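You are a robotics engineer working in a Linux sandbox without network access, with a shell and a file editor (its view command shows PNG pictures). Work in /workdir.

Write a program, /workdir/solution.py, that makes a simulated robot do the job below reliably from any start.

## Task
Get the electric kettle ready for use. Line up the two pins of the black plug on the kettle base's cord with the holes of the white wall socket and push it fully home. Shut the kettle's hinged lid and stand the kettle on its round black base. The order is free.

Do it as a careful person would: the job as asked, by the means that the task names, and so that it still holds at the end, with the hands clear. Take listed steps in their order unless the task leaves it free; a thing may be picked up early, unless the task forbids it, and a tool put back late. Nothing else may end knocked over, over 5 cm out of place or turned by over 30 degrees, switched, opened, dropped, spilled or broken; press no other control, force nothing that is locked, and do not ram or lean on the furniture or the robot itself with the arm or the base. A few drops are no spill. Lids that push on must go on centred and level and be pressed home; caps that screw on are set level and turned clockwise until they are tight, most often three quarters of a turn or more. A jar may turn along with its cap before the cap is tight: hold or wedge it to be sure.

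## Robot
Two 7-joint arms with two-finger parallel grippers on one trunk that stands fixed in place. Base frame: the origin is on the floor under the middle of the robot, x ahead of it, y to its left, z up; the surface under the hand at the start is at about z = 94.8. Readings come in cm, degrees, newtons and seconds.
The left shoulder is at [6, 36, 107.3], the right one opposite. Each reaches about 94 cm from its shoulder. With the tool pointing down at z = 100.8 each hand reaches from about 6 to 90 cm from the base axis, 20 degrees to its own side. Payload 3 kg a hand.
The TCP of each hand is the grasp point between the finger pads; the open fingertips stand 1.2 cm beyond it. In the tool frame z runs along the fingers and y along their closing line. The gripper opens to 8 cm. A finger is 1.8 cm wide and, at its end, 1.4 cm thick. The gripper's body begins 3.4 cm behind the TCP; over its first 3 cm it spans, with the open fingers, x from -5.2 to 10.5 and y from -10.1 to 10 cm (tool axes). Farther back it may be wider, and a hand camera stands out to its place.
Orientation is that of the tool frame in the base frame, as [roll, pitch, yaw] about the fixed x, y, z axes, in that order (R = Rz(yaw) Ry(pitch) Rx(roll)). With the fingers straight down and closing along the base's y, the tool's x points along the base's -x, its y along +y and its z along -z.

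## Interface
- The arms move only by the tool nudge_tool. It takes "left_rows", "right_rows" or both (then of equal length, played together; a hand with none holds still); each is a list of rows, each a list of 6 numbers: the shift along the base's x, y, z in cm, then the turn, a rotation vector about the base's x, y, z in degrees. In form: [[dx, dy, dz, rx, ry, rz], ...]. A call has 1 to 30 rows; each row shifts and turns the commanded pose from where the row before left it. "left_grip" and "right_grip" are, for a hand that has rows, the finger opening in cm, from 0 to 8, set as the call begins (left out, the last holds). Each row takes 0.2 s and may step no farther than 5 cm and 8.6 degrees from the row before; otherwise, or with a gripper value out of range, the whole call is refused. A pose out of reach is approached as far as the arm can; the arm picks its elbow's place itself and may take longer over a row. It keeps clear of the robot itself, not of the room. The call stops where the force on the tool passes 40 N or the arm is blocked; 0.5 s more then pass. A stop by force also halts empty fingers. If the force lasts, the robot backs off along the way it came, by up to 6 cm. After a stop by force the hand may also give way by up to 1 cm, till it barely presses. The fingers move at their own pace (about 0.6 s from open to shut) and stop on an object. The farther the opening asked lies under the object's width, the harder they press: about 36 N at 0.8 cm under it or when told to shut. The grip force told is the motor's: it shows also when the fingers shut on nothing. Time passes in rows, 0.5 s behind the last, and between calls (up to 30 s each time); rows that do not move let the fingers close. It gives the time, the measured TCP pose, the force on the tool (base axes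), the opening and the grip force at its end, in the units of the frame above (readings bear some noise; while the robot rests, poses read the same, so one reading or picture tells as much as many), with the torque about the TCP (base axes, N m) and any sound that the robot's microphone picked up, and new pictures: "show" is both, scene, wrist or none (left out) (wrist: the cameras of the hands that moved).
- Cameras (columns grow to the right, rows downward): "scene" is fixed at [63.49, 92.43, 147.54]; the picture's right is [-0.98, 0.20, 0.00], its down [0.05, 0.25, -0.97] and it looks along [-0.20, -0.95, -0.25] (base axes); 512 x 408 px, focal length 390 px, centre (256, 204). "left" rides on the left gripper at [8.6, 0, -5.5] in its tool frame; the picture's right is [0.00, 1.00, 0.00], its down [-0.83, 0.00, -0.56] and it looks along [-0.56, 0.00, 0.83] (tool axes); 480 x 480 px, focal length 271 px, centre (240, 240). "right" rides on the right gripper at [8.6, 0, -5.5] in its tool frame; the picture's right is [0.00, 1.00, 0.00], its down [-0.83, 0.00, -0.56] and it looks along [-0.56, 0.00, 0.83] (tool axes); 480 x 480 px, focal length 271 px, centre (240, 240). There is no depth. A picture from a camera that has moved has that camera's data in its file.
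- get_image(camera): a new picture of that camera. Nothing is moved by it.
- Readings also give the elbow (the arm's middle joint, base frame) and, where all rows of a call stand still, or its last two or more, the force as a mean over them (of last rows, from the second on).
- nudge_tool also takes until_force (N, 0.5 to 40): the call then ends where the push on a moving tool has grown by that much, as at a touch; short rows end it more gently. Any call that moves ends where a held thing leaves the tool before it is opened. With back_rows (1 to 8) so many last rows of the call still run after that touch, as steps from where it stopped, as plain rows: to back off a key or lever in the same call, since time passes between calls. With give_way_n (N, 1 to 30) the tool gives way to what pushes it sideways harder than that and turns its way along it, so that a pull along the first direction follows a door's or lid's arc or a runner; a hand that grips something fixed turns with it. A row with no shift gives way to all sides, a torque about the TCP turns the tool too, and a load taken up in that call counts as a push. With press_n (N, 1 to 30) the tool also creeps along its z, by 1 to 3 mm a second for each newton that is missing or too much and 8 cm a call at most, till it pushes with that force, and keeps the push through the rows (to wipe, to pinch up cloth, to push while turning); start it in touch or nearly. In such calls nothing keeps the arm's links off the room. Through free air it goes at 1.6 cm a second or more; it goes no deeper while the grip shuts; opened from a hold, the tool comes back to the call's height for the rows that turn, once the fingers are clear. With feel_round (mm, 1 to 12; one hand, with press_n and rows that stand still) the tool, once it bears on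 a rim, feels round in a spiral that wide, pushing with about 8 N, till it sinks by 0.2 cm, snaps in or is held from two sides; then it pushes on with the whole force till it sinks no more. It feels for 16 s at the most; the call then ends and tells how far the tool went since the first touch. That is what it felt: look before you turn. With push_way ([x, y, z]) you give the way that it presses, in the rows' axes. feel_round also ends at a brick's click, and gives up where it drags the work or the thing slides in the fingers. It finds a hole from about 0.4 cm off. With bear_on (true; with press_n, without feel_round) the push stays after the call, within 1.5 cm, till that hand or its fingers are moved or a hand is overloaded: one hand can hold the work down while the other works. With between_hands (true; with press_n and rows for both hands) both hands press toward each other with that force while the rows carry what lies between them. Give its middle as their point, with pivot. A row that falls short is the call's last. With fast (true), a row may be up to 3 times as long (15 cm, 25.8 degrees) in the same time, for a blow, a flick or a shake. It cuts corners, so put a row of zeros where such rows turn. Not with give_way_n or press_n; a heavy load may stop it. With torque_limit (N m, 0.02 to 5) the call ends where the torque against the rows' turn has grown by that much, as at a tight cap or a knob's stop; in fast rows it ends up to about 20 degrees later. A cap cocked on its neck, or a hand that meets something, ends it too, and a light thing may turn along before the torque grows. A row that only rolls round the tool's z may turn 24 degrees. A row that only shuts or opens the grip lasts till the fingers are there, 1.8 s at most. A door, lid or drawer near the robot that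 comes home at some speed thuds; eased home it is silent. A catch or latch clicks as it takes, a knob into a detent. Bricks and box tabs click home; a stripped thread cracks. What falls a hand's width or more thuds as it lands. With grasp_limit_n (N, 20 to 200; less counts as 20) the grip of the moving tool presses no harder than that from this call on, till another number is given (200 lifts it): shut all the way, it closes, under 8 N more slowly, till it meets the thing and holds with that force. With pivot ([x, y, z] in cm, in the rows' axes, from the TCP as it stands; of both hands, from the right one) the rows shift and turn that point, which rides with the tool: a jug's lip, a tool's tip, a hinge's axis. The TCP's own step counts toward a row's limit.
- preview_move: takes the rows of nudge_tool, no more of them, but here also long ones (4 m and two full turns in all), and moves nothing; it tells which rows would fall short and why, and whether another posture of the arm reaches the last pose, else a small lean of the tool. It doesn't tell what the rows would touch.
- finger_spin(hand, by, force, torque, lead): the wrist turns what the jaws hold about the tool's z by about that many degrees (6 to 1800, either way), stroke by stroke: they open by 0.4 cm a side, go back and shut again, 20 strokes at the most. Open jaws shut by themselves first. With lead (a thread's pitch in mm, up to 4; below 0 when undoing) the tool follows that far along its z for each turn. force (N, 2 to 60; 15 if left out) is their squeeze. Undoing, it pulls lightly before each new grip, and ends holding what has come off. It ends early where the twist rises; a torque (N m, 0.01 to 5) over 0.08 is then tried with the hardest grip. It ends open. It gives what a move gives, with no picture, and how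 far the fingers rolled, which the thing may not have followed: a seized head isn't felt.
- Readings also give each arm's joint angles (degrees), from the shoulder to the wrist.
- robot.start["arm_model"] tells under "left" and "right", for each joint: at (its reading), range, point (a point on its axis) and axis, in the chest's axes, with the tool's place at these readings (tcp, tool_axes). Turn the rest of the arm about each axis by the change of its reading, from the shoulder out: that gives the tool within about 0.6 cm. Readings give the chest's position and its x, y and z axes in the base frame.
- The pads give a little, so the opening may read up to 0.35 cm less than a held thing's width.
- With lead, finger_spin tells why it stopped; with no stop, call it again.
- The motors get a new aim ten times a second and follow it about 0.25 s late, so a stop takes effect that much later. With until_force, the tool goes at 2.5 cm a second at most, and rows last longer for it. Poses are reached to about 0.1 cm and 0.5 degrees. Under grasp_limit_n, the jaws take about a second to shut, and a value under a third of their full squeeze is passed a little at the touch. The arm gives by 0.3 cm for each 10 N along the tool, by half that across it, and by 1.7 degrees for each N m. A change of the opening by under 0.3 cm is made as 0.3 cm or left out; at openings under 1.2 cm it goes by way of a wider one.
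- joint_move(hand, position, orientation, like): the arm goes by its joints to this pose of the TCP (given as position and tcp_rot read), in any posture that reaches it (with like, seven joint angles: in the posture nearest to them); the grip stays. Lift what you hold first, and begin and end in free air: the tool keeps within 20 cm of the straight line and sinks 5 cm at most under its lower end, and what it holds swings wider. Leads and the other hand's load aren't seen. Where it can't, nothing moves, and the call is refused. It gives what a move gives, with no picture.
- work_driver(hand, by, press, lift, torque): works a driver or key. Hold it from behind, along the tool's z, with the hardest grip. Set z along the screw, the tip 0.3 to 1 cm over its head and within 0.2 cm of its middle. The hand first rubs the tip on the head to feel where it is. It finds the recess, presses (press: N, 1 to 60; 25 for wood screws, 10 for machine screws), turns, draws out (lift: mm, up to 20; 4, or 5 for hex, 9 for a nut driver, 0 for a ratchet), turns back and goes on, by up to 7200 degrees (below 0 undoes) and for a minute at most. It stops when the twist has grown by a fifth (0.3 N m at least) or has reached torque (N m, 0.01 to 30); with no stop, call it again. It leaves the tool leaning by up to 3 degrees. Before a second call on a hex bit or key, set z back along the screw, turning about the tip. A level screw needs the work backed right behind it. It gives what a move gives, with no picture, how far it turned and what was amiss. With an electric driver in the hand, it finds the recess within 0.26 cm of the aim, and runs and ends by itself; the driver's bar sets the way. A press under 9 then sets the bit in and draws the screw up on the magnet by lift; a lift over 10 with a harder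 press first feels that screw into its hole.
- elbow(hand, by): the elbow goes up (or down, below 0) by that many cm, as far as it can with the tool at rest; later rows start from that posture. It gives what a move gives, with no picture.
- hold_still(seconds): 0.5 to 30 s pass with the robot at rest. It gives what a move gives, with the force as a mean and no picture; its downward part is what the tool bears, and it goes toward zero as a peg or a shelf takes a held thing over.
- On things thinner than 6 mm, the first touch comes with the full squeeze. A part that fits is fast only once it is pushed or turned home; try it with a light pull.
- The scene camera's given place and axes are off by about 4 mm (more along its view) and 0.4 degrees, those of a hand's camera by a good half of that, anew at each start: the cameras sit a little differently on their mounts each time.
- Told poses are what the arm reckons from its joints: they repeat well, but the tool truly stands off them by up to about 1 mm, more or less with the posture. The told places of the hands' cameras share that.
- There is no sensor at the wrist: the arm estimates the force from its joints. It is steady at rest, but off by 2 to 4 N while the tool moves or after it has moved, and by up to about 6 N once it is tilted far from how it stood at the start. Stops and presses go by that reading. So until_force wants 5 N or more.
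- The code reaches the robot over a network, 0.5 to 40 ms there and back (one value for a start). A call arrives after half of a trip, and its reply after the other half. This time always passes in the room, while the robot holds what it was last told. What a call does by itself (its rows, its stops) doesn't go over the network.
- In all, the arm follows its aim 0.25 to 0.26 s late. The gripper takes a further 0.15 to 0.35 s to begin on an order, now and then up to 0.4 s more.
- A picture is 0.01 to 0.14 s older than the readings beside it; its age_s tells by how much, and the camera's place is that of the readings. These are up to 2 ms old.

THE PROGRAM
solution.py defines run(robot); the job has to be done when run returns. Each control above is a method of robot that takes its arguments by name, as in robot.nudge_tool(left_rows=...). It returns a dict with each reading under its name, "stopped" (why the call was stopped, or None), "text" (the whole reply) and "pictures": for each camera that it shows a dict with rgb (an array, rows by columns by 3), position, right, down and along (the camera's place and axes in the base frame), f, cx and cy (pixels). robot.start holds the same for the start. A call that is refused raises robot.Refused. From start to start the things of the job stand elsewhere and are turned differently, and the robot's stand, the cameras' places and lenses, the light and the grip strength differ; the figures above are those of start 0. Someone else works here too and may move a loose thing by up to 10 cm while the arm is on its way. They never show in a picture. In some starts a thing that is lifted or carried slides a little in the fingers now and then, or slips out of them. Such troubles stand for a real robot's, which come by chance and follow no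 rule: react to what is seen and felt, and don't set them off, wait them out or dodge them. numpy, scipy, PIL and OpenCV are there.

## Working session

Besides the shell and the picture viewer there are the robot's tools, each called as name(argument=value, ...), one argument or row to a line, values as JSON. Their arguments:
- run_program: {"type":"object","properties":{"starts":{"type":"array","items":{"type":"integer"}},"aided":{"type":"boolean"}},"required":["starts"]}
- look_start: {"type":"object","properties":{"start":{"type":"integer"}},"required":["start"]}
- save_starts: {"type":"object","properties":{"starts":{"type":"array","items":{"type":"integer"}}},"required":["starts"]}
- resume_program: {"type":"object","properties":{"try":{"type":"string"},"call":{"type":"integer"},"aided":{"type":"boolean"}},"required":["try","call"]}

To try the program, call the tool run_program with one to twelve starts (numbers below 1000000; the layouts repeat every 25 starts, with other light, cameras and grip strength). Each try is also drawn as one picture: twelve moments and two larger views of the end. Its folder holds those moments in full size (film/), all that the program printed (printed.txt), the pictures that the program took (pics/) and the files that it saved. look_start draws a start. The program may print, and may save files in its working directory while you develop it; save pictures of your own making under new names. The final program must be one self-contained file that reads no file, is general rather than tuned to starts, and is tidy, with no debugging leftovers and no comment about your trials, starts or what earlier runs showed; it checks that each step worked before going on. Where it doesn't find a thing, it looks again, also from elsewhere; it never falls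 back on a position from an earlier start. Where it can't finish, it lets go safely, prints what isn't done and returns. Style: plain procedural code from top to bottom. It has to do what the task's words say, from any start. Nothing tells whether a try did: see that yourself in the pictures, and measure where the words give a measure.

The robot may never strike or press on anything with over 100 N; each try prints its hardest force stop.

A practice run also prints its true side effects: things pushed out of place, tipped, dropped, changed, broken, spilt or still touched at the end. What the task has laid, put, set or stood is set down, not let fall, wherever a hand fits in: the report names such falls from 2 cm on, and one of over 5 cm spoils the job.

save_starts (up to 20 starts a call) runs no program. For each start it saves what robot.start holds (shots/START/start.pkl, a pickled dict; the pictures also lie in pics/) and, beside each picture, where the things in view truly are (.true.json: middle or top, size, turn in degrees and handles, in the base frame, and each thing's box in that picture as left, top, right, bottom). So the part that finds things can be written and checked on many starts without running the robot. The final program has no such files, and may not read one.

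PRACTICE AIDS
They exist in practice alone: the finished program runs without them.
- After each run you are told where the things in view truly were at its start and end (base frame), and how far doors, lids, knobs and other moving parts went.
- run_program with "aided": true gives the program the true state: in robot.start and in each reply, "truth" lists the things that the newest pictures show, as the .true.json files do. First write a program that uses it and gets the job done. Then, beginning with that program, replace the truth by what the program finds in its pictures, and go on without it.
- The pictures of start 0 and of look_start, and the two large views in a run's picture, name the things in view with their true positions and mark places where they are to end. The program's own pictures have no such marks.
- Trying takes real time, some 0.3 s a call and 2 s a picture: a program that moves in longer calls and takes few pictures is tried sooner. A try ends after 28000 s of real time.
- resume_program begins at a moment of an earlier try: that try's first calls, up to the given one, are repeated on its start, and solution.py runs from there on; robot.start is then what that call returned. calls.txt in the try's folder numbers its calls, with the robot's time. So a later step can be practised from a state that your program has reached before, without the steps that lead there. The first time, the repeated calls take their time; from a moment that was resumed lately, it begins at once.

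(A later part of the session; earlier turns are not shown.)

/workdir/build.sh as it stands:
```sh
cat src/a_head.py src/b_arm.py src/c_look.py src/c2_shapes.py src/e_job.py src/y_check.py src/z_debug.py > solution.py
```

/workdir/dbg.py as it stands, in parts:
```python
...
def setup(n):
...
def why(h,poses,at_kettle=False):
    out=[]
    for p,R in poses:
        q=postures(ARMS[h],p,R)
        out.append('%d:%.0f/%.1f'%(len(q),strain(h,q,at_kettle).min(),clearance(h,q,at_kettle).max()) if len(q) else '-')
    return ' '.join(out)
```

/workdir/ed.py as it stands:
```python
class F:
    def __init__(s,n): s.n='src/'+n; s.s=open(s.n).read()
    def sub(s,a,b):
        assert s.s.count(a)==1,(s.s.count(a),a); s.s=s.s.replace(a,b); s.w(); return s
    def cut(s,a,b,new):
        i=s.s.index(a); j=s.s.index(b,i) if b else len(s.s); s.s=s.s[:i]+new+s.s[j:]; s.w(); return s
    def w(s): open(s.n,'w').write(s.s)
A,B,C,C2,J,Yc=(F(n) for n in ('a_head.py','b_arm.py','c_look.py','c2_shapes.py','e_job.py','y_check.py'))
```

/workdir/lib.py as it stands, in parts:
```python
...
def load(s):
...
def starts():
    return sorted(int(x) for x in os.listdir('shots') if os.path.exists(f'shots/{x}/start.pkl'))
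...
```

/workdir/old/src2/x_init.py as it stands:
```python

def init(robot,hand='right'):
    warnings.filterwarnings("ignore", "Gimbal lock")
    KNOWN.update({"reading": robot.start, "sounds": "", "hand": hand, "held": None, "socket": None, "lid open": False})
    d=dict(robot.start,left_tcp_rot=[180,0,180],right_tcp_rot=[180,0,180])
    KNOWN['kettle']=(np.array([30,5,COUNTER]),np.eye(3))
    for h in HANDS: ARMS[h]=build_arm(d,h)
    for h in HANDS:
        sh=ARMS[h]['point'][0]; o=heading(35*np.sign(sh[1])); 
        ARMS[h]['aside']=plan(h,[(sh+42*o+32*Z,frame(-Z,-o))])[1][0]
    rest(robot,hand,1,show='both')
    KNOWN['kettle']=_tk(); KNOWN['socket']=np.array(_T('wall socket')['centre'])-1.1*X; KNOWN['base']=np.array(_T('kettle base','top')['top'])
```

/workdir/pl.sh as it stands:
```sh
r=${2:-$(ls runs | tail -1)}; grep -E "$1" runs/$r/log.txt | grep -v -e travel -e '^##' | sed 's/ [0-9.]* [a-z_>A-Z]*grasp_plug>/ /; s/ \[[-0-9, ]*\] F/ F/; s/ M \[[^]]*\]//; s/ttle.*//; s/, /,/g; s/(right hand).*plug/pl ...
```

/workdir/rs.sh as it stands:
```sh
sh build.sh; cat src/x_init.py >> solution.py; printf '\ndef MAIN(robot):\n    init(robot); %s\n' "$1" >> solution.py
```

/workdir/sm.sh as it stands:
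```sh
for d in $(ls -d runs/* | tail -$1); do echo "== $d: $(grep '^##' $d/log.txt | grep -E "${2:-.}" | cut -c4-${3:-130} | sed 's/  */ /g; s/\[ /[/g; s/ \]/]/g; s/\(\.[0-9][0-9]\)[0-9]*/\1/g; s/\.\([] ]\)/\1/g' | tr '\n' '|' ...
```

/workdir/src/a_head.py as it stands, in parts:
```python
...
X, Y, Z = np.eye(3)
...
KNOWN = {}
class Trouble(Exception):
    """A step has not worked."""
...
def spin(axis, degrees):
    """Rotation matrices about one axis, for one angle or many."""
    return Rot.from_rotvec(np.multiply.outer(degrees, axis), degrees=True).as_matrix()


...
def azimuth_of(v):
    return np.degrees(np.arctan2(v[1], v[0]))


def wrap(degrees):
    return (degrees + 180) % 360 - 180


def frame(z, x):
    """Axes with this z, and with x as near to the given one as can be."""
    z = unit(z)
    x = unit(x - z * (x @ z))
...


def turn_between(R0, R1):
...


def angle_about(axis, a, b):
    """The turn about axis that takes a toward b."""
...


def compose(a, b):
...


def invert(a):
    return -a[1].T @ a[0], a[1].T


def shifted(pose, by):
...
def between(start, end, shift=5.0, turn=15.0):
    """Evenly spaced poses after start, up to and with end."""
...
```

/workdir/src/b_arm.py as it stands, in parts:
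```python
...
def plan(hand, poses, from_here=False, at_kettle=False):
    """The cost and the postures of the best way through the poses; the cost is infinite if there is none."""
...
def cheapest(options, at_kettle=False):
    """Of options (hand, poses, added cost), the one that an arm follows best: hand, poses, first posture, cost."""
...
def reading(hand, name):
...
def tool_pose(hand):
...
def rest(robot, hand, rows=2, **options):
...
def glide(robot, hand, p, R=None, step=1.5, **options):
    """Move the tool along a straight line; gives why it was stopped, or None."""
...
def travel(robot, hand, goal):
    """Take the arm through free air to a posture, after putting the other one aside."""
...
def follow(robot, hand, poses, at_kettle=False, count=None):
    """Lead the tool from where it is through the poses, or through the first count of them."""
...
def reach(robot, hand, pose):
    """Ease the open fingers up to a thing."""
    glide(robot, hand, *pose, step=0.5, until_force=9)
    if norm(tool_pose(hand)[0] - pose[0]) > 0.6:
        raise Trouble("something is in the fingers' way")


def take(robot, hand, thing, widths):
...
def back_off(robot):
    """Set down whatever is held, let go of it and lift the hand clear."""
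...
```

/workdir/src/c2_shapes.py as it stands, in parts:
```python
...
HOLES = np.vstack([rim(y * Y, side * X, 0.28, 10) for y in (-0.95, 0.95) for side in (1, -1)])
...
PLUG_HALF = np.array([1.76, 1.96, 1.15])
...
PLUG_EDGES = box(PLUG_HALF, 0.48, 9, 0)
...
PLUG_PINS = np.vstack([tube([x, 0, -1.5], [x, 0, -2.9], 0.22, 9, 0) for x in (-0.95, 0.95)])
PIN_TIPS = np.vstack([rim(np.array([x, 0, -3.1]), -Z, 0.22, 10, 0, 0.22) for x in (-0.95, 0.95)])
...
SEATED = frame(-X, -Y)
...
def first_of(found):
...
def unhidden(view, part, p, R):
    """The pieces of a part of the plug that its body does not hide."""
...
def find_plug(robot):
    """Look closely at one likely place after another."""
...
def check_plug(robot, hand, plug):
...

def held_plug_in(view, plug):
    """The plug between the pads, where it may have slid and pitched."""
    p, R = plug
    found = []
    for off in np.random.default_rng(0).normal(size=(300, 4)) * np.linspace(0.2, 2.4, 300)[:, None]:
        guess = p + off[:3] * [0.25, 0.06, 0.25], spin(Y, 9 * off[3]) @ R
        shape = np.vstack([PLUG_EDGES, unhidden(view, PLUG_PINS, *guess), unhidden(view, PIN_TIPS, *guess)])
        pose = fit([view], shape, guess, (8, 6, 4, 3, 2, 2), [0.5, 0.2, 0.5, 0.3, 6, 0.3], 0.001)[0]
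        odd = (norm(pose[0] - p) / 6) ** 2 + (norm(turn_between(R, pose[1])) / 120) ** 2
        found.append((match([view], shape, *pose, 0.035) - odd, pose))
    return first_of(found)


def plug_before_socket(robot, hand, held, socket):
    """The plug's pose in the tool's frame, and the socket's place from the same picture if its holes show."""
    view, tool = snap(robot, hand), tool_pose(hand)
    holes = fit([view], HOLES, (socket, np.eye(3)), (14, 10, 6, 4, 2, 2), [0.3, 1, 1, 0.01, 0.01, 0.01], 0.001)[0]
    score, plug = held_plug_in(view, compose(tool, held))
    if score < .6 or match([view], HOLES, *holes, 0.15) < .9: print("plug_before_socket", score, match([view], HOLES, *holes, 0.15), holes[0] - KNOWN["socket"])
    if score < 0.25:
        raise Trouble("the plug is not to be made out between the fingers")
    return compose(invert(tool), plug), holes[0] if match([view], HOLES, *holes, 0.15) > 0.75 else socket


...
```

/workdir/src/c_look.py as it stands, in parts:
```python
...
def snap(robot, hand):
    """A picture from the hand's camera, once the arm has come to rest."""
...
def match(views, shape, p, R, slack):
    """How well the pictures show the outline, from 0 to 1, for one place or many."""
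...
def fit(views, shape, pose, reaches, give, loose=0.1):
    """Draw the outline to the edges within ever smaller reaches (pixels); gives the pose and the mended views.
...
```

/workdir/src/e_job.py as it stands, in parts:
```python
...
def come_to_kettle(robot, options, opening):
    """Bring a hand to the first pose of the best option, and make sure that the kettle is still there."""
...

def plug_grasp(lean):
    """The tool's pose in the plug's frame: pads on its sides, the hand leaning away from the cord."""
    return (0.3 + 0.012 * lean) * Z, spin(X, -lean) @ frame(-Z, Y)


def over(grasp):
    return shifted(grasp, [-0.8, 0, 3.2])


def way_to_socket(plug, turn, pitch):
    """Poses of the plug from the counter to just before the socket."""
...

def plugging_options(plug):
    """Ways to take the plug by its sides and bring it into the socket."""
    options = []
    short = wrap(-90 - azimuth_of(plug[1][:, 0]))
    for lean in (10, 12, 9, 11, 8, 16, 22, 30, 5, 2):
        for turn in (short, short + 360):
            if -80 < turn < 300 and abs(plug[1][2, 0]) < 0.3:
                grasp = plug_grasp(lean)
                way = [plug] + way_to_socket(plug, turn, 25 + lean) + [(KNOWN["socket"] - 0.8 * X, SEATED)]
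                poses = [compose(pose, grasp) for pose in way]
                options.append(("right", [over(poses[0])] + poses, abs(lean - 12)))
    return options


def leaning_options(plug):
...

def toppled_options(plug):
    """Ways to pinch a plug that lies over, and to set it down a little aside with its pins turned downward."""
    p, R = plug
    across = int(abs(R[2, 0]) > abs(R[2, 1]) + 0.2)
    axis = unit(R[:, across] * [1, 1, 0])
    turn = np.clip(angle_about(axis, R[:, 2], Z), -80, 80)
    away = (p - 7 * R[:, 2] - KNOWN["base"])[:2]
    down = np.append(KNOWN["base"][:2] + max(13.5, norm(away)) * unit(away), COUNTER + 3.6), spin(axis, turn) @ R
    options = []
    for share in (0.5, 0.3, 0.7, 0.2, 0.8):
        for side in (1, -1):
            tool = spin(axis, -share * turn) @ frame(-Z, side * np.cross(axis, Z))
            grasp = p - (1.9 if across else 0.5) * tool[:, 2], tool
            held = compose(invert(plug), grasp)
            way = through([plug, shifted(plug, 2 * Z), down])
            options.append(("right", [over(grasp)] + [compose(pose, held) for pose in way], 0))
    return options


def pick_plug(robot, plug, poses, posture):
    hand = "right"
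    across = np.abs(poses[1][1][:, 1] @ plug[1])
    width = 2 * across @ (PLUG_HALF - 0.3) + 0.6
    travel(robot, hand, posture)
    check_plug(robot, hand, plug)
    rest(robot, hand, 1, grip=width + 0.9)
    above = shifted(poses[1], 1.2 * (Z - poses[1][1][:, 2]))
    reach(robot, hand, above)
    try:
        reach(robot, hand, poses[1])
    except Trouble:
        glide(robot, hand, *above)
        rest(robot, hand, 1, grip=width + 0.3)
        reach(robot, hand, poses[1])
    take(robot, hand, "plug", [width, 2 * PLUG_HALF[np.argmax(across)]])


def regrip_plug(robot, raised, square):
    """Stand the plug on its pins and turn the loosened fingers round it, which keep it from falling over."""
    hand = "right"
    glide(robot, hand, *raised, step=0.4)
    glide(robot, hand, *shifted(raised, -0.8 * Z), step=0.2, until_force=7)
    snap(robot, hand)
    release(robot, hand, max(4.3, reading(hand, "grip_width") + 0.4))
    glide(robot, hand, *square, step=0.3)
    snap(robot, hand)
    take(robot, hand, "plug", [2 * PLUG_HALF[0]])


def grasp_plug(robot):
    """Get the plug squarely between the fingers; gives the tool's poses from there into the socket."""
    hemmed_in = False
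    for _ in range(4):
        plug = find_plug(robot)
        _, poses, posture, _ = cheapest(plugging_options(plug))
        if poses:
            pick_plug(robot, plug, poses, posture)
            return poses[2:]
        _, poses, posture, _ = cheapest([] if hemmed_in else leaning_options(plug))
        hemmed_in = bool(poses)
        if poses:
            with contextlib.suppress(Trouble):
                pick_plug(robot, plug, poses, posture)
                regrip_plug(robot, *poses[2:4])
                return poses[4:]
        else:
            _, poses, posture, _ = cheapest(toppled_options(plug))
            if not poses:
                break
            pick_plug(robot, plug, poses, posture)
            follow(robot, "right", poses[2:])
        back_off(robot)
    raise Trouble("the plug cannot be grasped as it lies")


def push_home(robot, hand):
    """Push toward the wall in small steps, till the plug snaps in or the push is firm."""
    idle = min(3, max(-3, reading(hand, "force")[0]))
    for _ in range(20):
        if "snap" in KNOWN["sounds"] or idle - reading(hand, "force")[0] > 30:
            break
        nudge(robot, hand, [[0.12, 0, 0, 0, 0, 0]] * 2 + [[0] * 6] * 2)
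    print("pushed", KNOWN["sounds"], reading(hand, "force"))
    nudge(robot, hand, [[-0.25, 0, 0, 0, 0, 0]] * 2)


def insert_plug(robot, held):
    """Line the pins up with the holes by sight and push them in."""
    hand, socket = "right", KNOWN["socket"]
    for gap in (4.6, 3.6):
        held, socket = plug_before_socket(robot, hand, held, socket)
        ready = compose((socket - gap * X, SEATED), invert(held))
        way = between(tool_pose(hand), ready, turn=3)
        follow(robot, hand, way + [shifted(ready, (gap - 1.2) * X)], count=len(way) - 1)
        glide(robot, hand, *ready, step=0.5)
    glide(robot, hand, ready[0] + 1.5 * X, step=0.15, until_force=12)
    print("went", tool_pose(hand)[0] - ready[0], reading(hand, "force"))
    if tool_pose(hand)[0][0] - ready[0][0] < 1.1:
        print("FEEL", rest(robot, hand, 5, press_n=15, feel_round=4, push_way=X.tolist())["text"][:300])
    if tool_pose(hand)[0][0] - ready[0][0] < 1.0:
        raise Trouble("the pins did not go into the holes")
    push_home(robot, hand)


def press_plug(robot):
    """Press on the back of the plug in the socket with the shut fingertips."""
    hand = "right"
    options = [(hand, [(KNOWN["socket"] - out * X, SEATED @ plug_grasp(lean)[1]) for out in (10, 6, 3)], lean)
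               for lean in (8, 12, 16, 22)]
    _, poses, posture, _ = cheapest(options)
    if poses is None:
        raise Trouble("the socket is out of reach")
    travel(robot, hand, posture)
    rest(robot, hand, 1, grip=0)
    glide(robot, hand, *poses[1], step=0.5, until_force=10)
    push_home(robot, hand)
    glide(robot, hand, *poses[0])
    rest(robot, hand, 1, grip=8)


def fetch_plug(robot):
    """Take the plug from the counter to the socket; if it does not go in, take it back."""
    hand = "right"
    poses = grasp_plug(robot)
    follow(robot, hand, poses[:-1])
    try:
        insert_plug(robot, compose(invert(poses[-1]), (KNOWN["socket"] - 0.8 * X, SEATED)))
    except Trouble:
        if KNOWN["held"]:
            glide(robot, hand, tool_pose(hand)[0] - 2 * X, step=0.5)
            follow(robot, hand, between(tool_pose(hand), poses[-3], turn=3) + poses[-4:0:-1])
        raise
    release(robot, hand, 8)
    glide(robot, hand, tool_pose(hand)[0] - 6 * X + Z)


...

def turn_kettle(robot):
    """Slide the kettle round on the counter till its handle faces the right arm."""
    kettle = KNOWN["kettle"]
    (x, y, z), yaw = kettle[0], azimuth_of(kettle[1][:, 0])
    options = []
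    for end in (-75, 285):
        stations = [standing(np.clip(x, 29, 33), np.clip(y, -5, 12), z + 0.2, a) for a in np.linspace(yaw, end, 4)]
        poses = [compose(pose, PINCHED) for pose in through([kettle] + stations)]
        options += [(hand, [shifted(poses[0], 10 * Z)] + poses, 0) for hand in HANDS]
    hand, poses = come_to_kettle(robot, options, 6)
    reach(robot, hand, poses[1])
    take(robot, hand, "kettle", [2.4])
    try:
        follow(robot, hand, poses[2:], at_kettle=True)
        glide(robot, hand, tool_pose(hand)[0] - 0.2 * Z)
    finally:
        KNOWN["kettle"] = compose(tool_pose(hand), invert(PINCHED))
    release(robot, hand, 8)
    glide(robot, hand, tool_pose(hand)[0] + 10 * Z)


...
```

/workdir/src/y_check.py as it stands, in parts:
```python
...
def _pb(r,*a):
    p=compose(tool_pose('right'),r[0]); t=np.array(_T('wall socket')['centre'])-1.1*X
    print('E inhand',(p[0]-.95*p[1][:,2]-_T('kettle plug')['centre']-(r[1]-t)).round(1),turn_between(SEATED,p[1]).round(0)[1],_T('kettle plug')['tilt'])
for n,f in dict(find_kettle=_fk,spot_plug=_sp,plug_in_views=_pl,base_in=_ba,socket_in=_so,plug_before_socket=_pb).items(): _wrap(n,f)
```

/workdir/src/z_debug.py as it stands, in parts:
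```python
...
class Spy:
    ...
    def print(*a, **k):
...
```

View /workdir/v/a.png

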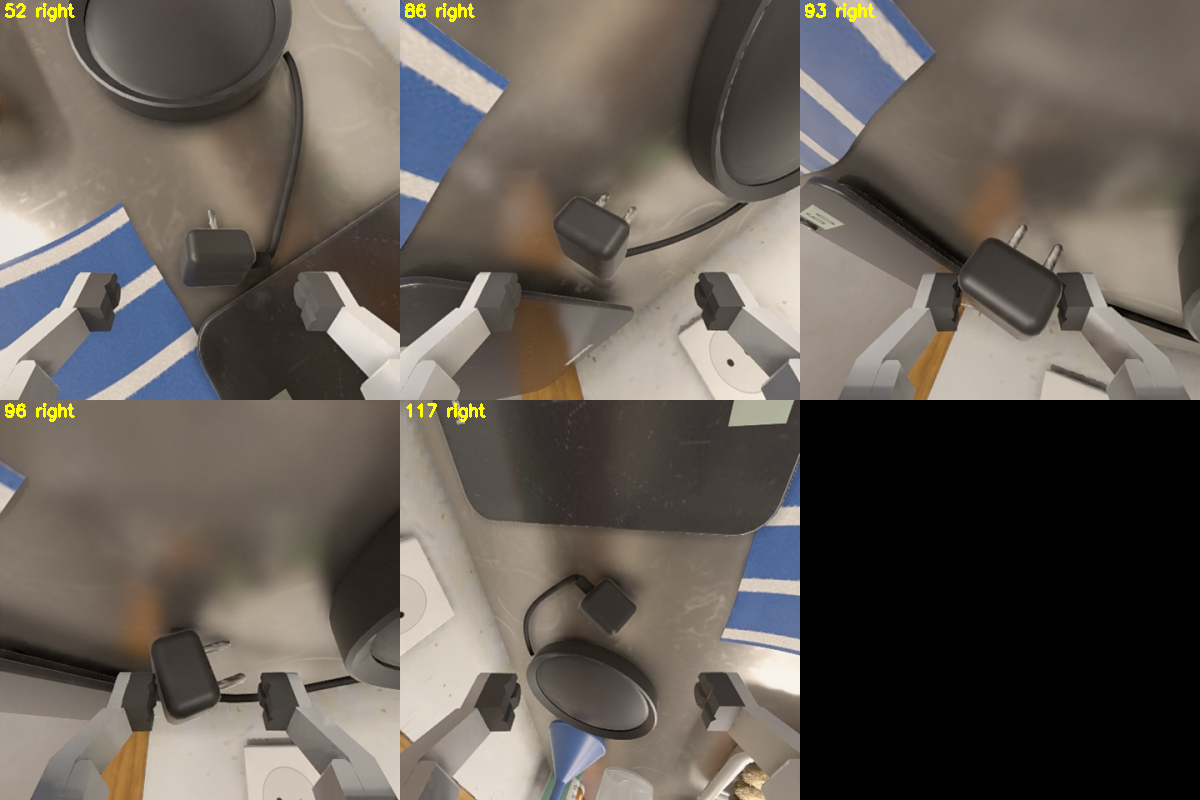

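```bash
cd /workdir; cat t6.py dbg.py tp6.py | head -90; python - <<'EOF'
from lib import *
for s in starts():
    if s>=25: break
    d,T=load(s)
    p=T.get('kettle plug'); b=T.get('kettle base top')
    print(s, p and (p['centre'],p['yaw'],p['tilt']), b and (b['top'],b['yaw']), T['wall socket']['centre'] if 'wall socket' in T else None)
EOF
grep -h 'plug total' runs/01[45]*/log.txt | cut -c1-80
```

```text
from dbg import *
class Stop(Exception): pass
def ck(robot,options,o):
    r=cheapest(options,True); print(r[0],'%.0f'%r[3],end=' | '); raise Stop(r)
M.come_to_kettle=ck
for n in range(25):
    if n==21: continue
    d,T,plug=setup(n); print(n,end=' lid ')
    for sp in ([(11, 37), (11, 30.5), (6.5, 30.5), (0, 29.5)],[(-1.3, 34), (-1.3, 26), (-1.3, 23)]):
        try: touch_lid(None,sp,1)
        except Stop: pass
    r=cheapest(plugging_options(plug)); print('plug',r[1] and round(np.degrees(np.arccos(-r[1][1][1][:, 2] @ plug[1][:, 2]))),'%.0f'%r[3],end=' | ')
    r=cheapest(carrying_options(),True)
    if r[0] is None:
        try: turn_kettle(None)
        except Stop as e:
            if e.args[0][0]: KNOWN['kettle']=compose(e.args[0][1][-1],invert(PINCHED))
        r=cheapest(carrying_options(),True)
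    print('carry %.0f'%r[3])
import warnings; warnings.simplefilter('ignore')
from lib import *
from solution import *
import solution as M
np.set_printoptions(precision=1,suppress=True,linewidth=170)
def setup(n):
    d,T=load(n); d=dict(d)
    KNOWN.update({"reading": d, "sounds": "", "hand": None, "held": None, "socket": None, "lid open": False})
    k=T['kettle']; at=np.array(k['centre'])-3.15*heading(k['yaw']); at[2]=COUNTER
    KNOWN['kettle']=at,spin(Z,k['yaw'])
    for h in HANDS: ARMS[h]=build_arm(d,h)
    for h in HANDS:
        sh=ARMS[h]['point'][0]; o=heading(35*np.sign(sh[1])); 
        ARMS[h]['aside']=d[h+'_joint angles']=plan(h,[(sh+42*o+32*Z,frame(-Z,-o))])[1][0]
    KNOWN['socket']=np.array(T['wall socket']['centre'])-1.1*X
    KNOWN['base']=np.array(T['kettle base top']['top'])
    t=T['kettle plug']
    return d,T,(np.array(t['centre'])+.95*Z,spin(Z,t['yaw']))
def why(h,poses,at_kettle=False):
    out=[]
    for p,R in poses:
        q=postures(ARMS[h],p,R)
        out.append('%d:%.0f/%.1f'%(len(q),strain(h,q,at_kettle).min(),clearance(h,q,at_kettle).max()) if len(q) else '-')
    return ' '.join(out)
from tp4 import *
M.print=lambda *a:globals().update(LAST=a)
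for run,c,views in data():
    if len(sys.argv)>1 and run<sys.argv[1]: continue
    T=views[-1]['truth']['kettle plugcentre']; t0=time.time()
    if T['centre'][2]>99: continue
    s,(p,R)=plug_in_views(views,c,(4,4)); m=LAST[1]
    good=norm(p-.95*R[:,2]-T['centre'])<.5 and abs(tilt_of(R)-T['tilt'])<8 and abs(wrap(azimuth_of(R[:,0])-T['yaw']))<20
    f=[plug_in_views(views,c+8*heading(a+views[0]['n']),(4,4)) for a in (0,180)]
    print(run[1:3],run[9:],views[0]['n'],T['tilt'],'' if good else 'BAD',m,np.array([x[0] for x in f if norm(x[1][0]-p)>1.5]),end=' | ')
print(time.time()-t0)
0 ([77.6, -12.7, 96.9], -76.0, 3) ([78.8, -33.0, 98.3], 56.0) [95.2, -16.5, 103.6]
1 ([75.2, -21.3, 96.9], -63.0, 7) ([83.8, -5.9, 96.5], -169.0) [95.2, -21.5, 103.6]
2 ([77.5, -27.9, 96.9], 29.0, 8) ([89.9, -13.6, 96.5], -169.0) [100.2, -26.5, 103.6]
3 ([78.3, -20.5, 96.9], -68.0, 1) ([85.9, -4.9, 96.5], -169.0) [95.2, -21.5, 103.6]
4 ([70.0, -6.6, 96.9], -18.0, 3) ([84.4, -4.6, 96.5], 178.0) [95.2, -21.5, 103.6]
5 ([77.4, -16.7, 96.9], 13.0, 1) ([85.9, -2.6, 96.5], -169.0) [95.2, -16.5, 103.6]
6 ([76.6, -21.6, 96.9], 90.0, 1) ([78.0, -5.2, 96.5], -90.0) [95.2, -21.5, 103.6]
7 ([78.2, -21.2, 96.9], 80.0, 1) ([78.0, -5.2, 96.5], -90.0) [95.2, -21.5, 103.6]
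8 ([80.5, -20.9, 96.9], -103.0, 9) ([78.0, -5.2, 96.5], -90.0) [95.2, -21.5, 103.6]
9 ([76.9, -16.8, 96.8], -43.0, 20) ([85.9, -1.9, 96.5], -169.0) [95.2, -16.5, 103.6]
10 ([81.5, -22.5, 96.9], 143.0, 1) ([78.0, -5.2, 96.5], -90.0) [95.2, -21.5, 103.6]
11 ([78.4, -21.3, 96.8], -33.0, 20) ([85.6, -6.3, 96.5], -168.0) [95.2, -21.5, 103.6]
12 ([81.0, -19.5, 96.9], -171.0, 1) ([78.0, -5.2, 96.5], -90.0) [95.2, -21.5, 103.6]
13 ([63.2, -12.7, 96.9], 120.0, 0) ([84.7, -7.4, 96.5], 146.0) [95.2, -21.5, 103.6]
14 ([80.3, -23.8, 96.9], -63.0, 1) ([78.0, -10.2, 96.5], -90.0) [95.2, -26.5, 103.6]
15 ([74.6, -22.3, 96.9], -86.0, 0) ([82.7, -5.8, 96.5], -169.0) [95.2, -21.5, 103.6]
16 ([79.2, -11.6, 96.9], 87.0, 2) ([81.5, 4.3, 96.5], -95.0) [95.2, -11.5, 103.6]
17 ([79.4, -22.3, 96.9], 174.0, 0) ([78.0, -5.2, 96.5], -90.0) [95.2, -21.5, 103.6]
18 ([80.0, -20.9, 96.9], -171.0, 1) ([78.0, -5.2, 96.5], -90.0) [95.2, -21.5, 103.6]
19 ([78.0, -28.1, 96.8], 43.0, 58) ([85.1, -10.6, 96.5], -94.0) [100.2, -26.5, 103.6]
20 ([71.7, -30.9, 96.9], 12.0, 6) ([83.3, -17.0, 96.5], -169.0) [95.2, -31.5, 103.6]
22 ([81.0, -13.6, 96.9], -108.0, 5) ([78.0, -0.2, 96.5], -90.0) [95.2, -16.5, 103.6]
23 ([76.5, -16.1, 96.9], -179.0, 0) ([78.0, -0.2, 96.5], -90.0) [95.2, -16.5, 103.6]
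24 ([68.3, -0.6, 96.9], -19.0, 1) ([83.7, -4.8, 96.5], 94.0) [95.2, -21.5, 103.6]
## 64 plug total [1.7  1.32] up [ 0.03 -0.04  1.  ]
## 71 plug total [1.48 1.26] up [-0.04  0.32  0.95]
## 65 plug total [1.39 1.12] up [-0.07  0.09  0.99]
## 64 plug total [1.16 0.92] up [-0.04 -0.05  1.  ]
## 72 plug total [1.03 0.95] up [ 0.88 -0.06  0.47]
## 97 plug total [1.1  0.84] up [-0.02 -0.05  1.  ]
## 107 plug total [0.61 0.56] up [ 0.16 -0.5   0.85]
## 65 plug total [1.63 1.42] up [0.   0.12 0.99]
## 55 plug total [1.35 1.21] up [0.74 0.32 0.58]
## 101 plug total [1.39 0.97] up [-0.82 -0.18  0.54]
## 136 plug total [1.63 1.39] up [-0.84 -0.2   0.51]
## 179 plug total [0.61 0.48] up [-0.   -0.03  1.  ]
## 188 plug total [1.52 1.37] up [-0.49 -0.25  0.83]
## 220 plug total [1.52 1.32] up [-0.83 -0.21  0.52]
```

```bash
cd /workdir; cp -r src old/src3; cat > /tmp/e.py <<'EOF'
from ed import *
J.cut('def plug_grasp(lean):','def over(grasp)','''def plug_grasp(lean, skew=0.0):
    """The tool's pose in the plug's frame: pads on its sides, or askew on its edges, leaning away from the cord."""
    R = spin(Y, skew) @ spin(X, -lean) @ frame(-Z, Y)
    return (0.7 if skew else 0.3 + 0.012 * lean) * spin(Y, skew)[:, 2], R


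''')
J.cut('def plugging_options(plug):','def toppled_options','''def plugging_options(plug):
    """Ways to take the plug by its sides, as squarely as the counter lets the hand, and bring it into the socket."""
    yaw, pitch, roll = Rot.from_matrix(plug[1]).as_euler("ZXY", degrees=True)
    short, skew, options = wrap(-90 - yaw), np.clip(roll, -24, 24) - roll, []
    for lean in (10, 12, 9, 11, 8, 16, 22, 30, 5, 2):
        for turn in (short, short + 360):
            if -80 < turn < 300 and abs(roll) < 68:
                way = [plug] + way_to_socket(plug, turn, 25 + lean) + [(KNOWN["socket"] - (2.2 if skew else 0.8) * X, SEATED)]
                poses = [compose(pose, plug_grasp(lean, skew)) for pose in way]
                options.append(("right", [over(poses[0])] + poses, abs(lean - 12)))
    return options


''')
EOF
PYTHONPATH=. python /tmp/e.py; sh build.sh; cat > t8.py <<'EOF'
from dbg import *
for n in (19,2,0,16,20,8,24,13):
    d,T,plug=setup(n)
    for roll in (-57,57):
        pl=(np.append(plug[0][:2],97.3),plug[1]@spin(X,10)@spin(Y,roll))
        o=plugging_options(pl); r=cheapest(o)
        print(n,roll,pl[1][2],'%.0f'%r[3], '' if r[3]<100 else why('right',o[0][1]))
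EOF
python t8.py
```

```text
19 -57 [0.8 0.2 0.5] 237 97:0/6.2 94:8/3.0 97:0/5.5 89:0/6.2 83:0/6.8 79:0/7.5 79:0/8.1 80:0/7.7 88:0/7.0 97:0/5.8 104:0/4.8 115:1/4.3 121:1/4.4 91:0/5.1 58:0/6.4 54:0/6.5 50:0/6.6 61:0/6.7 85:0/6.4 120:0/5.6 132:0/4.9 130:1/4.2 103:6/3.3
19 57 [-0.8  0.2  0.5] 156 - - 4:25/5.5 60:0/6.4 72:0/6.9 80:0/7.3 85:0/7.5 82:0/7.7 80:0/7.8 75:0/8.1 64:0/8.4 58:0/9.0 59:0/9.0 60:0/8.4 77:0/6.4 84:0/6.5 91:0/6.6 101:0/6.5 110:0/4.9 115:4/3.6 112:14/2.3 99:29/1.2 72:537/-0.2
2 -57 [0.8 0.2 0.5] 269 99:0/6.2 94:8/3.0 99:0/5.5 92:0/6.1 86:0/6.6 86:0/7.2 78:0/7.9 82:0/7.8 87:0/7.5 90:0/6.5 105:0/5.3 111:1/4.5 120:2/4.1 121:1/4.3 88:0/5.1 58:0/6.4 54:0/6.5 50:0/6.6 61:0/6.7 85:0/6.4 118:0/5.6 132:0/4.9 130:1/4.2 103:6/3.3
2 57 [-0.8  0.2  0.5] 164 - - - 52:0/6.4 72:0/6.9 79:0/7.3 83:0/7.6 82:0/7.7 82:0/7.8 77:0/8.0 67:0/8.2 69:0/8.5 60:0/9.0 53:0/9.0 60:0/8.4 77:0/6.4 84:0/6.5 91:0/6.6 101:0/6.6 110:0/4.9 115:4/3.6 111:14/2.3 99:29/1.2 72:502/-0.2
0 -57 [0.8 0.2 0.5] inf 57:0/6.2 55:8/3.0 58:0/5.5 57:0/7.0 71:0/8.2 70:0/8.2 66:0/7.8 70:0/6.4 73:0/6.5 74:0/6.6 88:0/6.7 133:0/6.4 293:0/5.6 512:0/4.9 442:1/4.2 238:6/3.3
0 57 [-0.8  0.2  0.5] 104 54:0/6.2 50:8/3.0 54:0/5.5 59:0/7.2 67:0/8.3 72:0/8.0 77:0/7.3 71:0/6.4 77:0/6.5 89:0/6.6 98:0/6.7 107:0/5.8 108:1/4.3 103:9/2.9 92:24/1.5 76:38/0.6
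16 -57 [0.8 0.2 0.5] 115 65:0/6.2 64:8/3.0 65:0/5.5 60:0/6.5 55:0/7.3 61:0/8.1 66:0/7.6 79:0/6.9 88:0/5.7 91:0/5.0 102:0/4.8 103:0/5.3 66:0/6.4 67:0/6.5 68:0/6.6 87:0/6.7 128:0/6.4 258:0/5.6 389:0/4.9 352:1/4.2 205:6/3.3
16 57 [-0.8  0.2  0.5] 119 - - - 58:0/6.4 65:0/6.8 73:0/7.1 70:0/7.4 63:0/7.7 59:0/8.2 50:0/8.8 52:0/9.0 52:0/8.4 62:0/6.4 69:0/6.5 74:0/6.6 79:0/6.7 84:0/5.6 84:3/3.8 81:14/2.3 72:38/0.6 58:1081/-0.5
20 -57 [0.8 0.2 0.5] 266 94:0/6.2 92:8/3.0 94:0/5.5 112:0/6.0 106:0/6.5 103:0/7.1 101:0/7.7 100:0/7.7 105:0/7.6 110:0/6.6 122:0/5.3 134:1/4.4 155:2/3.9 147:2/4.1 94:0/5.0 60:0/6.4 56:0/6.5 65:0/6.6 88:0/6.7 117:0/6.4 146:0/5.6 166:0/4.9 202:1/4.2 137:6/3.3
20 57 [-0.8  0.2  0.5] 110 70:0/6.2 70:8/3.0 70:0/5.5 81:0/6.4 86:0/7.0 92:0/7.4 97:0/7.7 101:0/7.7 103:0/7.8 94:0/8.0 92:0/8.2 86:0/8.5 77:0/9.0 81:0/9.1 88:0/8.5 101:0/6.4 108:0/6.5 119:0/6.6 131:0/6.7 149:0/6.1 162:0/5.1 167:0/4.6 164:1/4.2 141:8/3.0
8 -57 [0.8 0.2 0.5] inf - - - 53:0/7.2 73:0/8.3 82:0/8.0 72:0/7.3 70:0/6.4 68:0/6.5 66:0/6.6 90:0/6.7 131:0/6.4 258:0/5.6 395:0/4.9 514:1/4.2 196:6/3.3
8 57 [-0.8  0.2  0.5] 76 
24 -57 [0.8 0.2 0.5] 183 36:30/2.0 34:22/2.7 36:29/2.0 33:5/3.9 40:0/7.3 47:0/8.2 54:0/8.7 60:0/8.2 70:0/6.4 68:0/6.5 66:0/6.6 90:0/6.7 131:0/6.4 254:0/5.6 388:0/4.9 514:1/4.2 195:6/3.3
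24 57 [-0.8  0.2  0.5] 257 5:30/3.4 4:12584/-6.2 5:34/3.0 18:1/7.2 31:0/8.0 52:0/7.6 83:0/6.9 93:0/6.4 86:0/6.4 92:0/6.5 103:0/6.6 112:0/6.7 121:0/6.1 128:0/4.6 124:5/3.5 113:13/2.4 95:29/1.2
13 -57 [0.8 0.2 0.5] 100 104:0/6.2 100:8/3.0 103:0/5.5 98:0/6.8 97:0/8.0 94:0/7.6 102:0/7.0 111:0/5.9 121:0/5.3 106:0/5.5 70:0/6.4 68:0/6.5 66:0/6.6 90:0/6.7 131:0/6.4 257:0/5.6 395:0/4.9 514:1/4.2 196:6/3.3
13 57 [-0.8  0.2  0.5] 110 104:0/6.2 105:8/3.0 109:0/5.5 113:0/6.3 105:0/6.8 100:0/7.2 90:0/7.8 85:0/8.5 78:0/9.0 80:0/8.4 86:0/6.4 92:0/6.5 103:0/6.6 112:0/6.7 121:0/6.1 128:0/4.6 124:5/3.5 113:14/2.4 95:25/1.5
```

```bash
cd /workdir; cat > /tmp/e.py <<'EOF'
from ed import *
J.cut('def plug_grasp(lean, skew','def over(grasp)','''def plug_grasp(lean, back=0.0):
    """The tool's pose in the plug's frame: pads on its sides, the hand leaning away from the cord."""
    return (0.3 + 0.012 * lean + back) * Z, spin(X, -lean) @ frame(-Z, Y)


''')
J.cut('def plugging_options(plug):','def toppled_options','''def plugging_options(plug):
    """Ways to take the plug by its sides and bring it to the socket. One that leans over is pinched askew."""
    yaw, _, roll = Rot.from_matrix(plug[1]).as_euler("ZXY", degrees=True)
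    short, skew, options = wrap(-90 - yaw), np.clip(roll, -24, 24) - roll, []
    taken = plug[0], plug[1] @ spin(Y, skew)
    for lean in (10, 12, 9, 11, 8, 16, 22, 30, 5, 2):
        for turn in (short, short + 360):
            if -80 < turn < 300 and abs(roll) < 68:
                way = [taken] + way_to_socket(taken, turn, 25 + lean)
                way += between(way[-1], (KNOWN["socket"] - 5 * X, SEATED @ spin(Y, skew)), turn=9) if skew else []
                way.append(shifted(way[-1], (2.7 if skew else 4.2) * X))
                poses = [compose(pose, plug_grasp(lean, abs(skew) / 130)) for pose in way]
                options.append(("right", [over(poses[0])] + poses, abs(lean - 12)))
    return options


''')
EOF
PYTHONPATH=. python /tmp/e.py; sh build.sh; cat > t8.py <<'EOF'
from dbg import *
for n in (19,2,0,16,20,8,24,13):
    d,T,plug=setup(n)
    for roll in (-57,0,57):
        pl=(np.append(plug[0][:2],97.3 if roll else 97.9),plug[1]@spin(X,10 if roll else 0)@spin(Y,roll))
        o=plugging_options(pl); r=cheapest(o)
        print(n,roll,'%.0f'%r[3],end=' ')
        if r[1]:
            q=np.array(plan('right',r[1])[1]); print(np.abs(np.diff(q,axis=0)).max(1).round().astype(int))
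            if n==19 and roll==-57: print(q[-16:].round())
        else: print()
EOF
python t8.py
```

```text
19 -57 223 [ 5  4 28 27 24 21 18 17 15 15 14 12 10 12 11 11 10  9 21 20 19 19 13]
[[  29.   32.  -30.   94.   64.   45. -106.]
 [  25.   32.  -25.   91.   57.   46. -121.]
 [  25.   33.  -26.   89.   52.   47. -136.]
 [  25.   34.  -25.   87.   45.   47. -149.]
 [  25.   35.  -24.   86.   36.   45. -161.]
 [  27.   35.  -24.   85.   27.   41. -172.]
 [  29.   35.  -24.   86.   15.   37. -179.]
 [  26.   37.  -22.   87.   15.   26. -179.]
 [  24.   40.  -20.   85.   14.   15. -179.]
 [  21.   44.  -17.   82.   14.    5. -179.]
 [  19.   50.  -16.   76.   14.   -4. -179.]
 [   3.   49.    5.   76.    0.   -5. -185.]
 [ -13.   52.   26.   76.  -13.   -3. -191.]
 [ -25.   60.   45.   73.  -28.    4. -196.]
 [ -34.   72.   64.   69.  -44.   15. -202.]
 [ -29.   79.   71.   56.  -49.   22. -204.]]
19 0 199 [ 4  5 22 26 28 27 24 20 16 13 12 10 10  9 12 11 11 10  8 21]
19 57 235 [ 4  3 19 17 15 14 20 27 30 26 21 16 13 10 11 11 10 16 29 10 15 10 16 14]
2 -57 244 [ 6  4 28 28 27 22 20 16 15 15 13 12 10 11 11 11 11 10  9 21 21 19 19 13]
2 0 208 [ 5  4 20 24 27 28 27 22 18 15 13 12 10 10  9 12 11 11 10  8 21]
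2 57 242 [ 5  3 22 17 17 14 15 21 28 28 26 20 17 13 10 11 11 10 17 27 11 11 10 17 14]
0 -57 inf 
0 0 80 [ 3  5 15 10  9  9  8  9 10 12 17 19 17 14 17]
0 57 132 [ 4  3 11  9  8  9 10  9 10 12 17 19 18 11 10  9 12 10]
16 -57 168 [ 4  3 22 21 20 18 16 15 14 12 10  9 11 10 10 11 21 21 20 18 10]
16 0 83 [ 3  3 16 18 18 18 16 16 15 15 14 14  8 12 10 15 16 18 16 19]
16 57 144 [ 4  4 19 17 15 26 32 28 21 15 10  8 10 11 12 18 10 11 13  8 14]
20 -57 251 [ 6  7 30 34 34 27 22 18 16 15 14 12 11 11 14 11 11 11 10 21 19 17 16  9]
20 0 126 [ 3  5 16 16 20 21 24 24 22 21 20 18 16 15 12  9 10 14 23 25 21 17]
20 57 159 [ 4  2 14 13 14 15 15 20 26 27 26 22 18 15 12  9 10 14 25 25 21 11 11 12 10  8]
8 -57 inf 
8 0 84 [ 4  5 19 11  9  9  9 10 10 15 21 19 18 14 16]
8 57 101 [ 4  3  9  8  8  8  8 10  9 14 21 24  9  9 11 13  9]
24 -57 279 [ 3  8  9  9  8  9 12 14 11 11 10  9 22 21 19 17  9]
24 0 89 [ 2  2 10 10 10 10 10 10  8  9 14 17 18 18 15 17]
24 57 282 [ 7  7 16 13 12 14 14 14 11  9 21 16 21 20 15 15 14 14 10  9]
13 -57 142 [ 5  3 21 20 20 18 16 15 14 10 11 11 10  9 21 21 18 17  9]
13 0 77 [ 5  3 21 20 18 16 16 15 15 14  9 11 13 18 18 18 15 17]
13 57 131 [ 6  4 18 20 28 28 24 20 14 10 10  9 14 22 24  9  9 11 13  9]
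```

```bash
cd /workdir; cat > /tmp/e.py <<'EOF'
from ed import *
J.cut('def regrip_plug(','def push_home','''def grasp_plug(robot):
    """Get the plug between the fingers, moving it aside first if need be; gives the tool's poses to the socket."""
    for _ in range(3):
        plug = find_plug(robot)
        _, poses, posture, _ = cheapest(plugging_options(plug))
        if poses and pick_plug(robot, plug, poses, posture):
            return poses[2:]
        _, poses, posture, _ = cheapest(toppled_options(plug))
        if not poses:
            break
        if pick_plug(robot, plug, poses, posture):
            follow(robot, "right", poses[2:])
            back_off(robot)
    raise Trouble("the plug cannot be grasped as it lies")


''')
J.cut('def pick_plug(','def grasp_plug','''def pick_plug(robot, plug, poses, posture):
    """Pinch the plug; gives False if something beside it keeps the fingers off."""
    hand = "right"
    across = np.abs(poses[1][1][:, 1] @ plug[1])
    width = 2 * across @ (PLUG_HALF - 0.15) + 0.3
    travel(robot, hand, posture)
    check_plug(robot, hand, plug)
    for room in (0.9, 0.3):
        rest(robot, hand, 1, grip=width + room)
        if reach(robot, hand, shifted(poses[1], 1.2 * (Z - poses[1][1][:, 2]))) and reach(robot, hand, poses[1]):
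            take(robot, hand, "plug", [width, 2 * PLUG_HALF[np.argmax(across)]])
            return True
        glide(robot, hand, *poses[0])
    return False


''')
B.sub('''    """Ease the open fingers up to a thing."""
    glide(robot, hand, *pose, step=0.5, until_force=9)
    if norm(tool_pose(hand)[0] - pose[0]) > 0.6:
        raise Trouble("something is in the fingers' way")
''','''    """Ease the open fingers up to a thing; gives whether they got there."""
    glide(robot, hand, *pose, step=0.5, until_force=9)
    return norm(tool_pose(hand)[0] - pose[0]) < 0.6
''')
J.s=J.s.replace('''    hand, poses = come_to_kettle(robot, options, 6)
    reach(robot, hand, poses[1])
    take(robot, hand, "kettle", [2.4])
''','''    hand, poses = take_kettle(robot, options)
'''); J.w()
J.sub('def turn_kettle(robot):','''def take_kettle(robot, options):
    hand, poses = come_to_kettle(robot, options, 6)
    if not reach(robot, hand, poses[1]):
        raise Trouble("something is in the fingers' way")
    take(robot, hand, "kettle", [2.4])
    return hand, poses


def turn_kettle(robot):''')
J.cut('def insert_plug(','def press_plug','''def square_up(robot, hand, centre, skew):
    """While the holes hold the pins, turn the loosened fingers round the plug till they lie flat on its sides."""
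    p, R = tool_pose(hand)
    snap(robot, hand)
    rest(robot, hand, 1, grip=reading(hand, "grip_width") - 0.15)
    turns = [(k, spin(Z, -k * skew)) for k in np.linspace(0.2, 1, 5)]
    follow(robot, hand, [(centre + 0.6 * k * X + turn @ (p - centre), turn @ R) for k, turn in turns])
    snap(robot, hand)
    take(robot, hand, "plug", [2 * PLUG_HALF[0]])
    snap(robot, hand)


def insert_plug(robot, held):
    """Line the pins up with the holes by sight and push them in."""
    hand, socket = "right", KNOWN["socket"]
    askew = reading(hand, "grip_width") > 2 * PLUG_HALF[0] + 0.15
    for gap in (4.6, 3.6):
        held, socket = plug_before_socket(robot, hand, held, socket)
        ready = compose((socket - gap * X, SEATED), invert(held))
        way = between(tool_pose(hand), ready, turn=3)
        follow(robot, hand, way + [shifted(ready, (gap - 1.2 - askew) * X)], count=len(way) - 1)
        glide(robot, hand, *ready, step=0.5)
    glide(robot, hand, ready[0] + 1.5 * X, step=0.15, until_force=12)
    print("went", tool_pose(hand)[0] - ready[0], reading(hand, "force"))
    if tool_pose(hand)[0][0] - ready[0][0] < 1.1:
        print("FEEL", rest(robot, hand, 5, press_n=15, feel_round=4, push_way=X.tolist())["text"][:300])
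    if tool_pose(hand)[0][0] - ready[0][0] < 1.0:
        raise Trouble("the pins did not go into the holes")
    if askew:
        square_up(robot, hand, compose(tool_pose(hand), held)[0], azimuth_of(ready[1][:, 1]) + 90)
    push_home(robot, hand)


''')
J.sub('''insert_plug(robot, compose(invert(poses[-1]), (KNOWN["socket"] - 0.8 * X, SEATED)))''','''insert_plug(robot, compose(invert(poses[-2]), (KNOWN["socket"] - 5 * X, SEATED)))''')
C2.cut('def held_plug_in(','def plug_before_socket','''def held_plug_in(view, plug, R):
    """The plug between the pads of a tool with the axes R, where it may have slid, pitched or turned flat."""
    found = []
    flat = spin(plug[1][:, 1], angle_about(plug[1][:, 1], plug[1][:, 0], R[:, 1])) @ plug[1]
    askew = reading(view["camera"], "grip_width") > 2 * PLUG_HALF[0] + 0.15
    give = [0.5, 0.3, 0.5, 2, 6, 5] if askew else [0.5, 0.2, 0.5, 0.3, 6, 0.3]
    for off in np.random.default_rng(0).normal(size=(300, 5)) * np.linspace(0.2, 2.4, 300)[:, None]:
        rolled = plug[1] @ spin(Y, 6 * off[4]) if askew else flat
        guess = plug[0] + R @ (off[:3] * [0.25, 0.06, 0.25]), spin(R[:, 1], 9 * off[3]) @ rolled
        shape = np.vstack([PLUG_EDGES, unhidden(view, PLUG_PINS, *guess), unhidden(view, PIN_TIPS, *guess)])
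        pose = fit([view], shape, guess, (8, 6, 4, 3, 2, 2), give, 0.001)[0]
        odd = (norm(pose[0] - plug[0]) / 6) ** 2 + (norm(turn_between(rolled, pose[1])) / 120) ** 2
        found.append((match([view], shape, *pose, 0.035) - odd, pose))
    return first_of(found)


''')
C2.sub('held_plug_in(view, compose(tool, held))','held_plug_in(view, compose(tool, held), tool[1])')
C2.sub('    if score < .6 or match([view], HOLES, *holes, 0.15) < .9: print("plug_before_socket", score,','    print("plug_before_socket", score,')
Yc.sub("turn_between(SEATED,p[1]).round(0)[1]","turn_between(SEATED,p[1]).round(0)")
EOF
PYTHONPATH=. python /tmp/e.py; sh rs.sh "fetch_plug(robot); print(plug_gap(robot))"
```

```text
(no output)
```

resume_program(
  try="018_start19",
  call=110,
  aided=true,
)

```text
start 19: the program ran to its end; ended at 330 s after 79 calls; force stops 0; side effects: kettle base plug is still touched; picture: runs/019_start19/film.png
truly, at the start (base frame, cm): kettle plug middle [78.0, -28.1, 96.8], turned 43.0 degrees; wall socket middle [100.2, -26.5, 103.6], turned -90.0 degrees; kettle lid middle [35.0, 12.3, 120.4], turned to 81.8 degrees (shut 0.0, open 82.0); kettle middle [36.0, 10.3, 104.6], turned 115.0 degrees; kettle base top [85.1, -10.6, 96.5], turned -94.0 degrees; kettle switch middle [43.7, 16.6, 97.0], turned to 0.0 degrees (shut 0.0, open 14.0)
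truly, at the end (base frame, cm): kettle plug middle [80.4, -24.8, 99.7], turned 68.0 degrees; wall socket middle [100.2, -26.5, 103.6], turned -90.0 degrees; kettle lid middle [37.1, 7.8, 114.7], turned to -0.0 degrees (shut 0.0, open 82.0); kettle middle [36.0, 10.3, 104.6], turned 115.0 degrees; kettle base cord middle [88.4, -20.6, 97.3]; kitchen scale middle [85.0, -40.1, 95.7], turned -89.0 degrees; dish cloth middle [63.2, -32.2, 94.9], its own corners [[52.8, -21.3, 95.1], [52.2, -42.0, 94.9], [73.1, -42.7, 94.9], [73.6, -22.0, 94.9]], 100% lying open; kettle base middle [84.7, -6.8, 95.9], turned -87.0 degrees; kitchen scale tare button middle [76.5, -45.9, 96.7], slid to -0.0 (shut 0.0, open 0.2); breaded croquette middle [61.5, -8.0, 96.2]; teacup middle [107.0, -32.0, 113.1], turned -40.0 degrees; teacup middle [107.0, -19.5, 113.1], turned -50.0 degrees; breaded croquette middle [62.4, -2.6, 96.2]; steel pan middle [61.5, 0.0, 96.8], turned -90.0 degrees; breaded croquette middle [61.6, 2.7, 96.2]; teacup middle [107.0, -7.0, 113.1], turned -60.0 degrees
truly, parts that move: kettle lid turns from 0 (shut) to 82 (open) degrees: 81.8 at the start, -0 to 81.8 on the way, -0 at the end; kettle switch turns from 0 (shut) to 14 (open) degrees: 0 at the start, 0 to 0 on the way, 0 at the end; kitchen scale tare button slides from 0 (shut) to 2 (open) mm: -0 at the start, -0 to -0 on the way, -0 at the end
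CRASH
```

```bash
cd /workdir; sh sm.sh 1 . 200; sh pl.sh 'pick_plug|insert|back_off' | sed 's/ [0-9.]* MAIN>fetch_plug>insert_plug>/ /' | head -50
```

```text
== runs/019_start19: 21 plug total [0.77 0.53] up [0.8 0.27 0.54]|21 E plug 0.77 [-0 -0.8 -0.4] [23 -53 9] 57|48 plug_before_socket 0.66 0.99 [0.04 -0.46 -0.09]|48 E inhand [0 0.1 0] [-1 0 0] 88|50 plug_before_socket 0.67 0.99 [0.03 -0.47 -0.11]|50 E inhand [0 -0 0] [-1 -0 0] 89|52 went [1.18 0 0.06] [-4 2.3 -1.6]|79 Traceback (most recent call last):|
23 pick_plug>check_plug>snap r [80.17,-25.78,101.32] F [-1.0,2.4,0.8] w 7.99   plug[81.0,-24.6,96.8]/35.0/57 
24 pick_plug r [80.16,-25.78,101.33] F [-1.1,2.5,0.8] w 5.02   plug[81.0,-24.6,96.8]/35.0/57 
25 pick_plug>reach>glide r [80.42,-25.94,100.4] F [-1.0,1.0,1.9] w 5.02   plug[81.0,-24.6,96.8]/35.0/57 
26 pick_plug>reach>glide r [80.85,-25.77,98.09] F [-2.5,2.4,2.6] w 5.02   plug[81.0,-24.6,96.8]/35.0/57 
27 pick_plug>take r [80.85,-25.78,98.09] F [-2.5,2.4,2.5] w 4.22   plug[81.1,-24.6,96.9]/35.0/57 
48 plug_before_socket>snap r [93.35,-26.97,103.56] F [-3.1,3.0,-0.1] w 4.22   plug[95.0,-26.5,103.7]/-90.0/88 
49 glide r [93.75,-27.09,103.44] F [-2.9,3.2,-0.2] w 4.22   plug[95.4,-26.6,103.6]/-90.0/89 
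50 plug_before_socket>snap r [93.75,-27.07,103.43] F [-2.7,2.9,-0.4] w 4.22   plug[95.4,-26.5,103.6]/-90.0/89 
51 glide r [94.77,-27.03,103.5] F [-2.3,2.8,-1.5] w 4.22   plug[96.5,-26.5,103.7]/-90.0/88 
52 glide r [95.97,-27.02,103.47] F [-4.0,2.3,-1.6] w 4.22  stopped in row 11 plug[97.6,-26.5,103.7]/-90.0/88 
53 square_up>snap r [95.97,-27.02,103.46] F [-7.5,1.8,-0.2] w 4.22   plug[97.6,-26.5,103.7]/-90.0/89 
54 square_up r [95.96,-27.02,103.47] F [-3.0,1.5,-1.0] w 4.26   plug[97.6,-26.5,103.7]/-90.0/88 
55 square_up>follow>take_posture r [95.89,-26.66,103.44] F [-8.1,5.2,-1.3] w 4.29   plug[97.6,-26.3,103.6]/-96.0/89 
56 square_up>follow>take_posture r [96.0,-26.49,103.44] F [-11.1,4.4,-1.3] w 4.26   plug[97.6,-26.3,103.6]/-96.0/89 
57 square_up>follow>take_posture r [96.21,-26.53,103.42] F [-4.6,1.3,-1.3] w 3.99  stopped plug[97.7,-26.4,103.7]/-9
    insert_plug(robot,compose(invert(poses[-2]),(KNOWN["socket"] - 5 * X,SEATED)))
  File "solution.py",line 1005,in insert_plug
```

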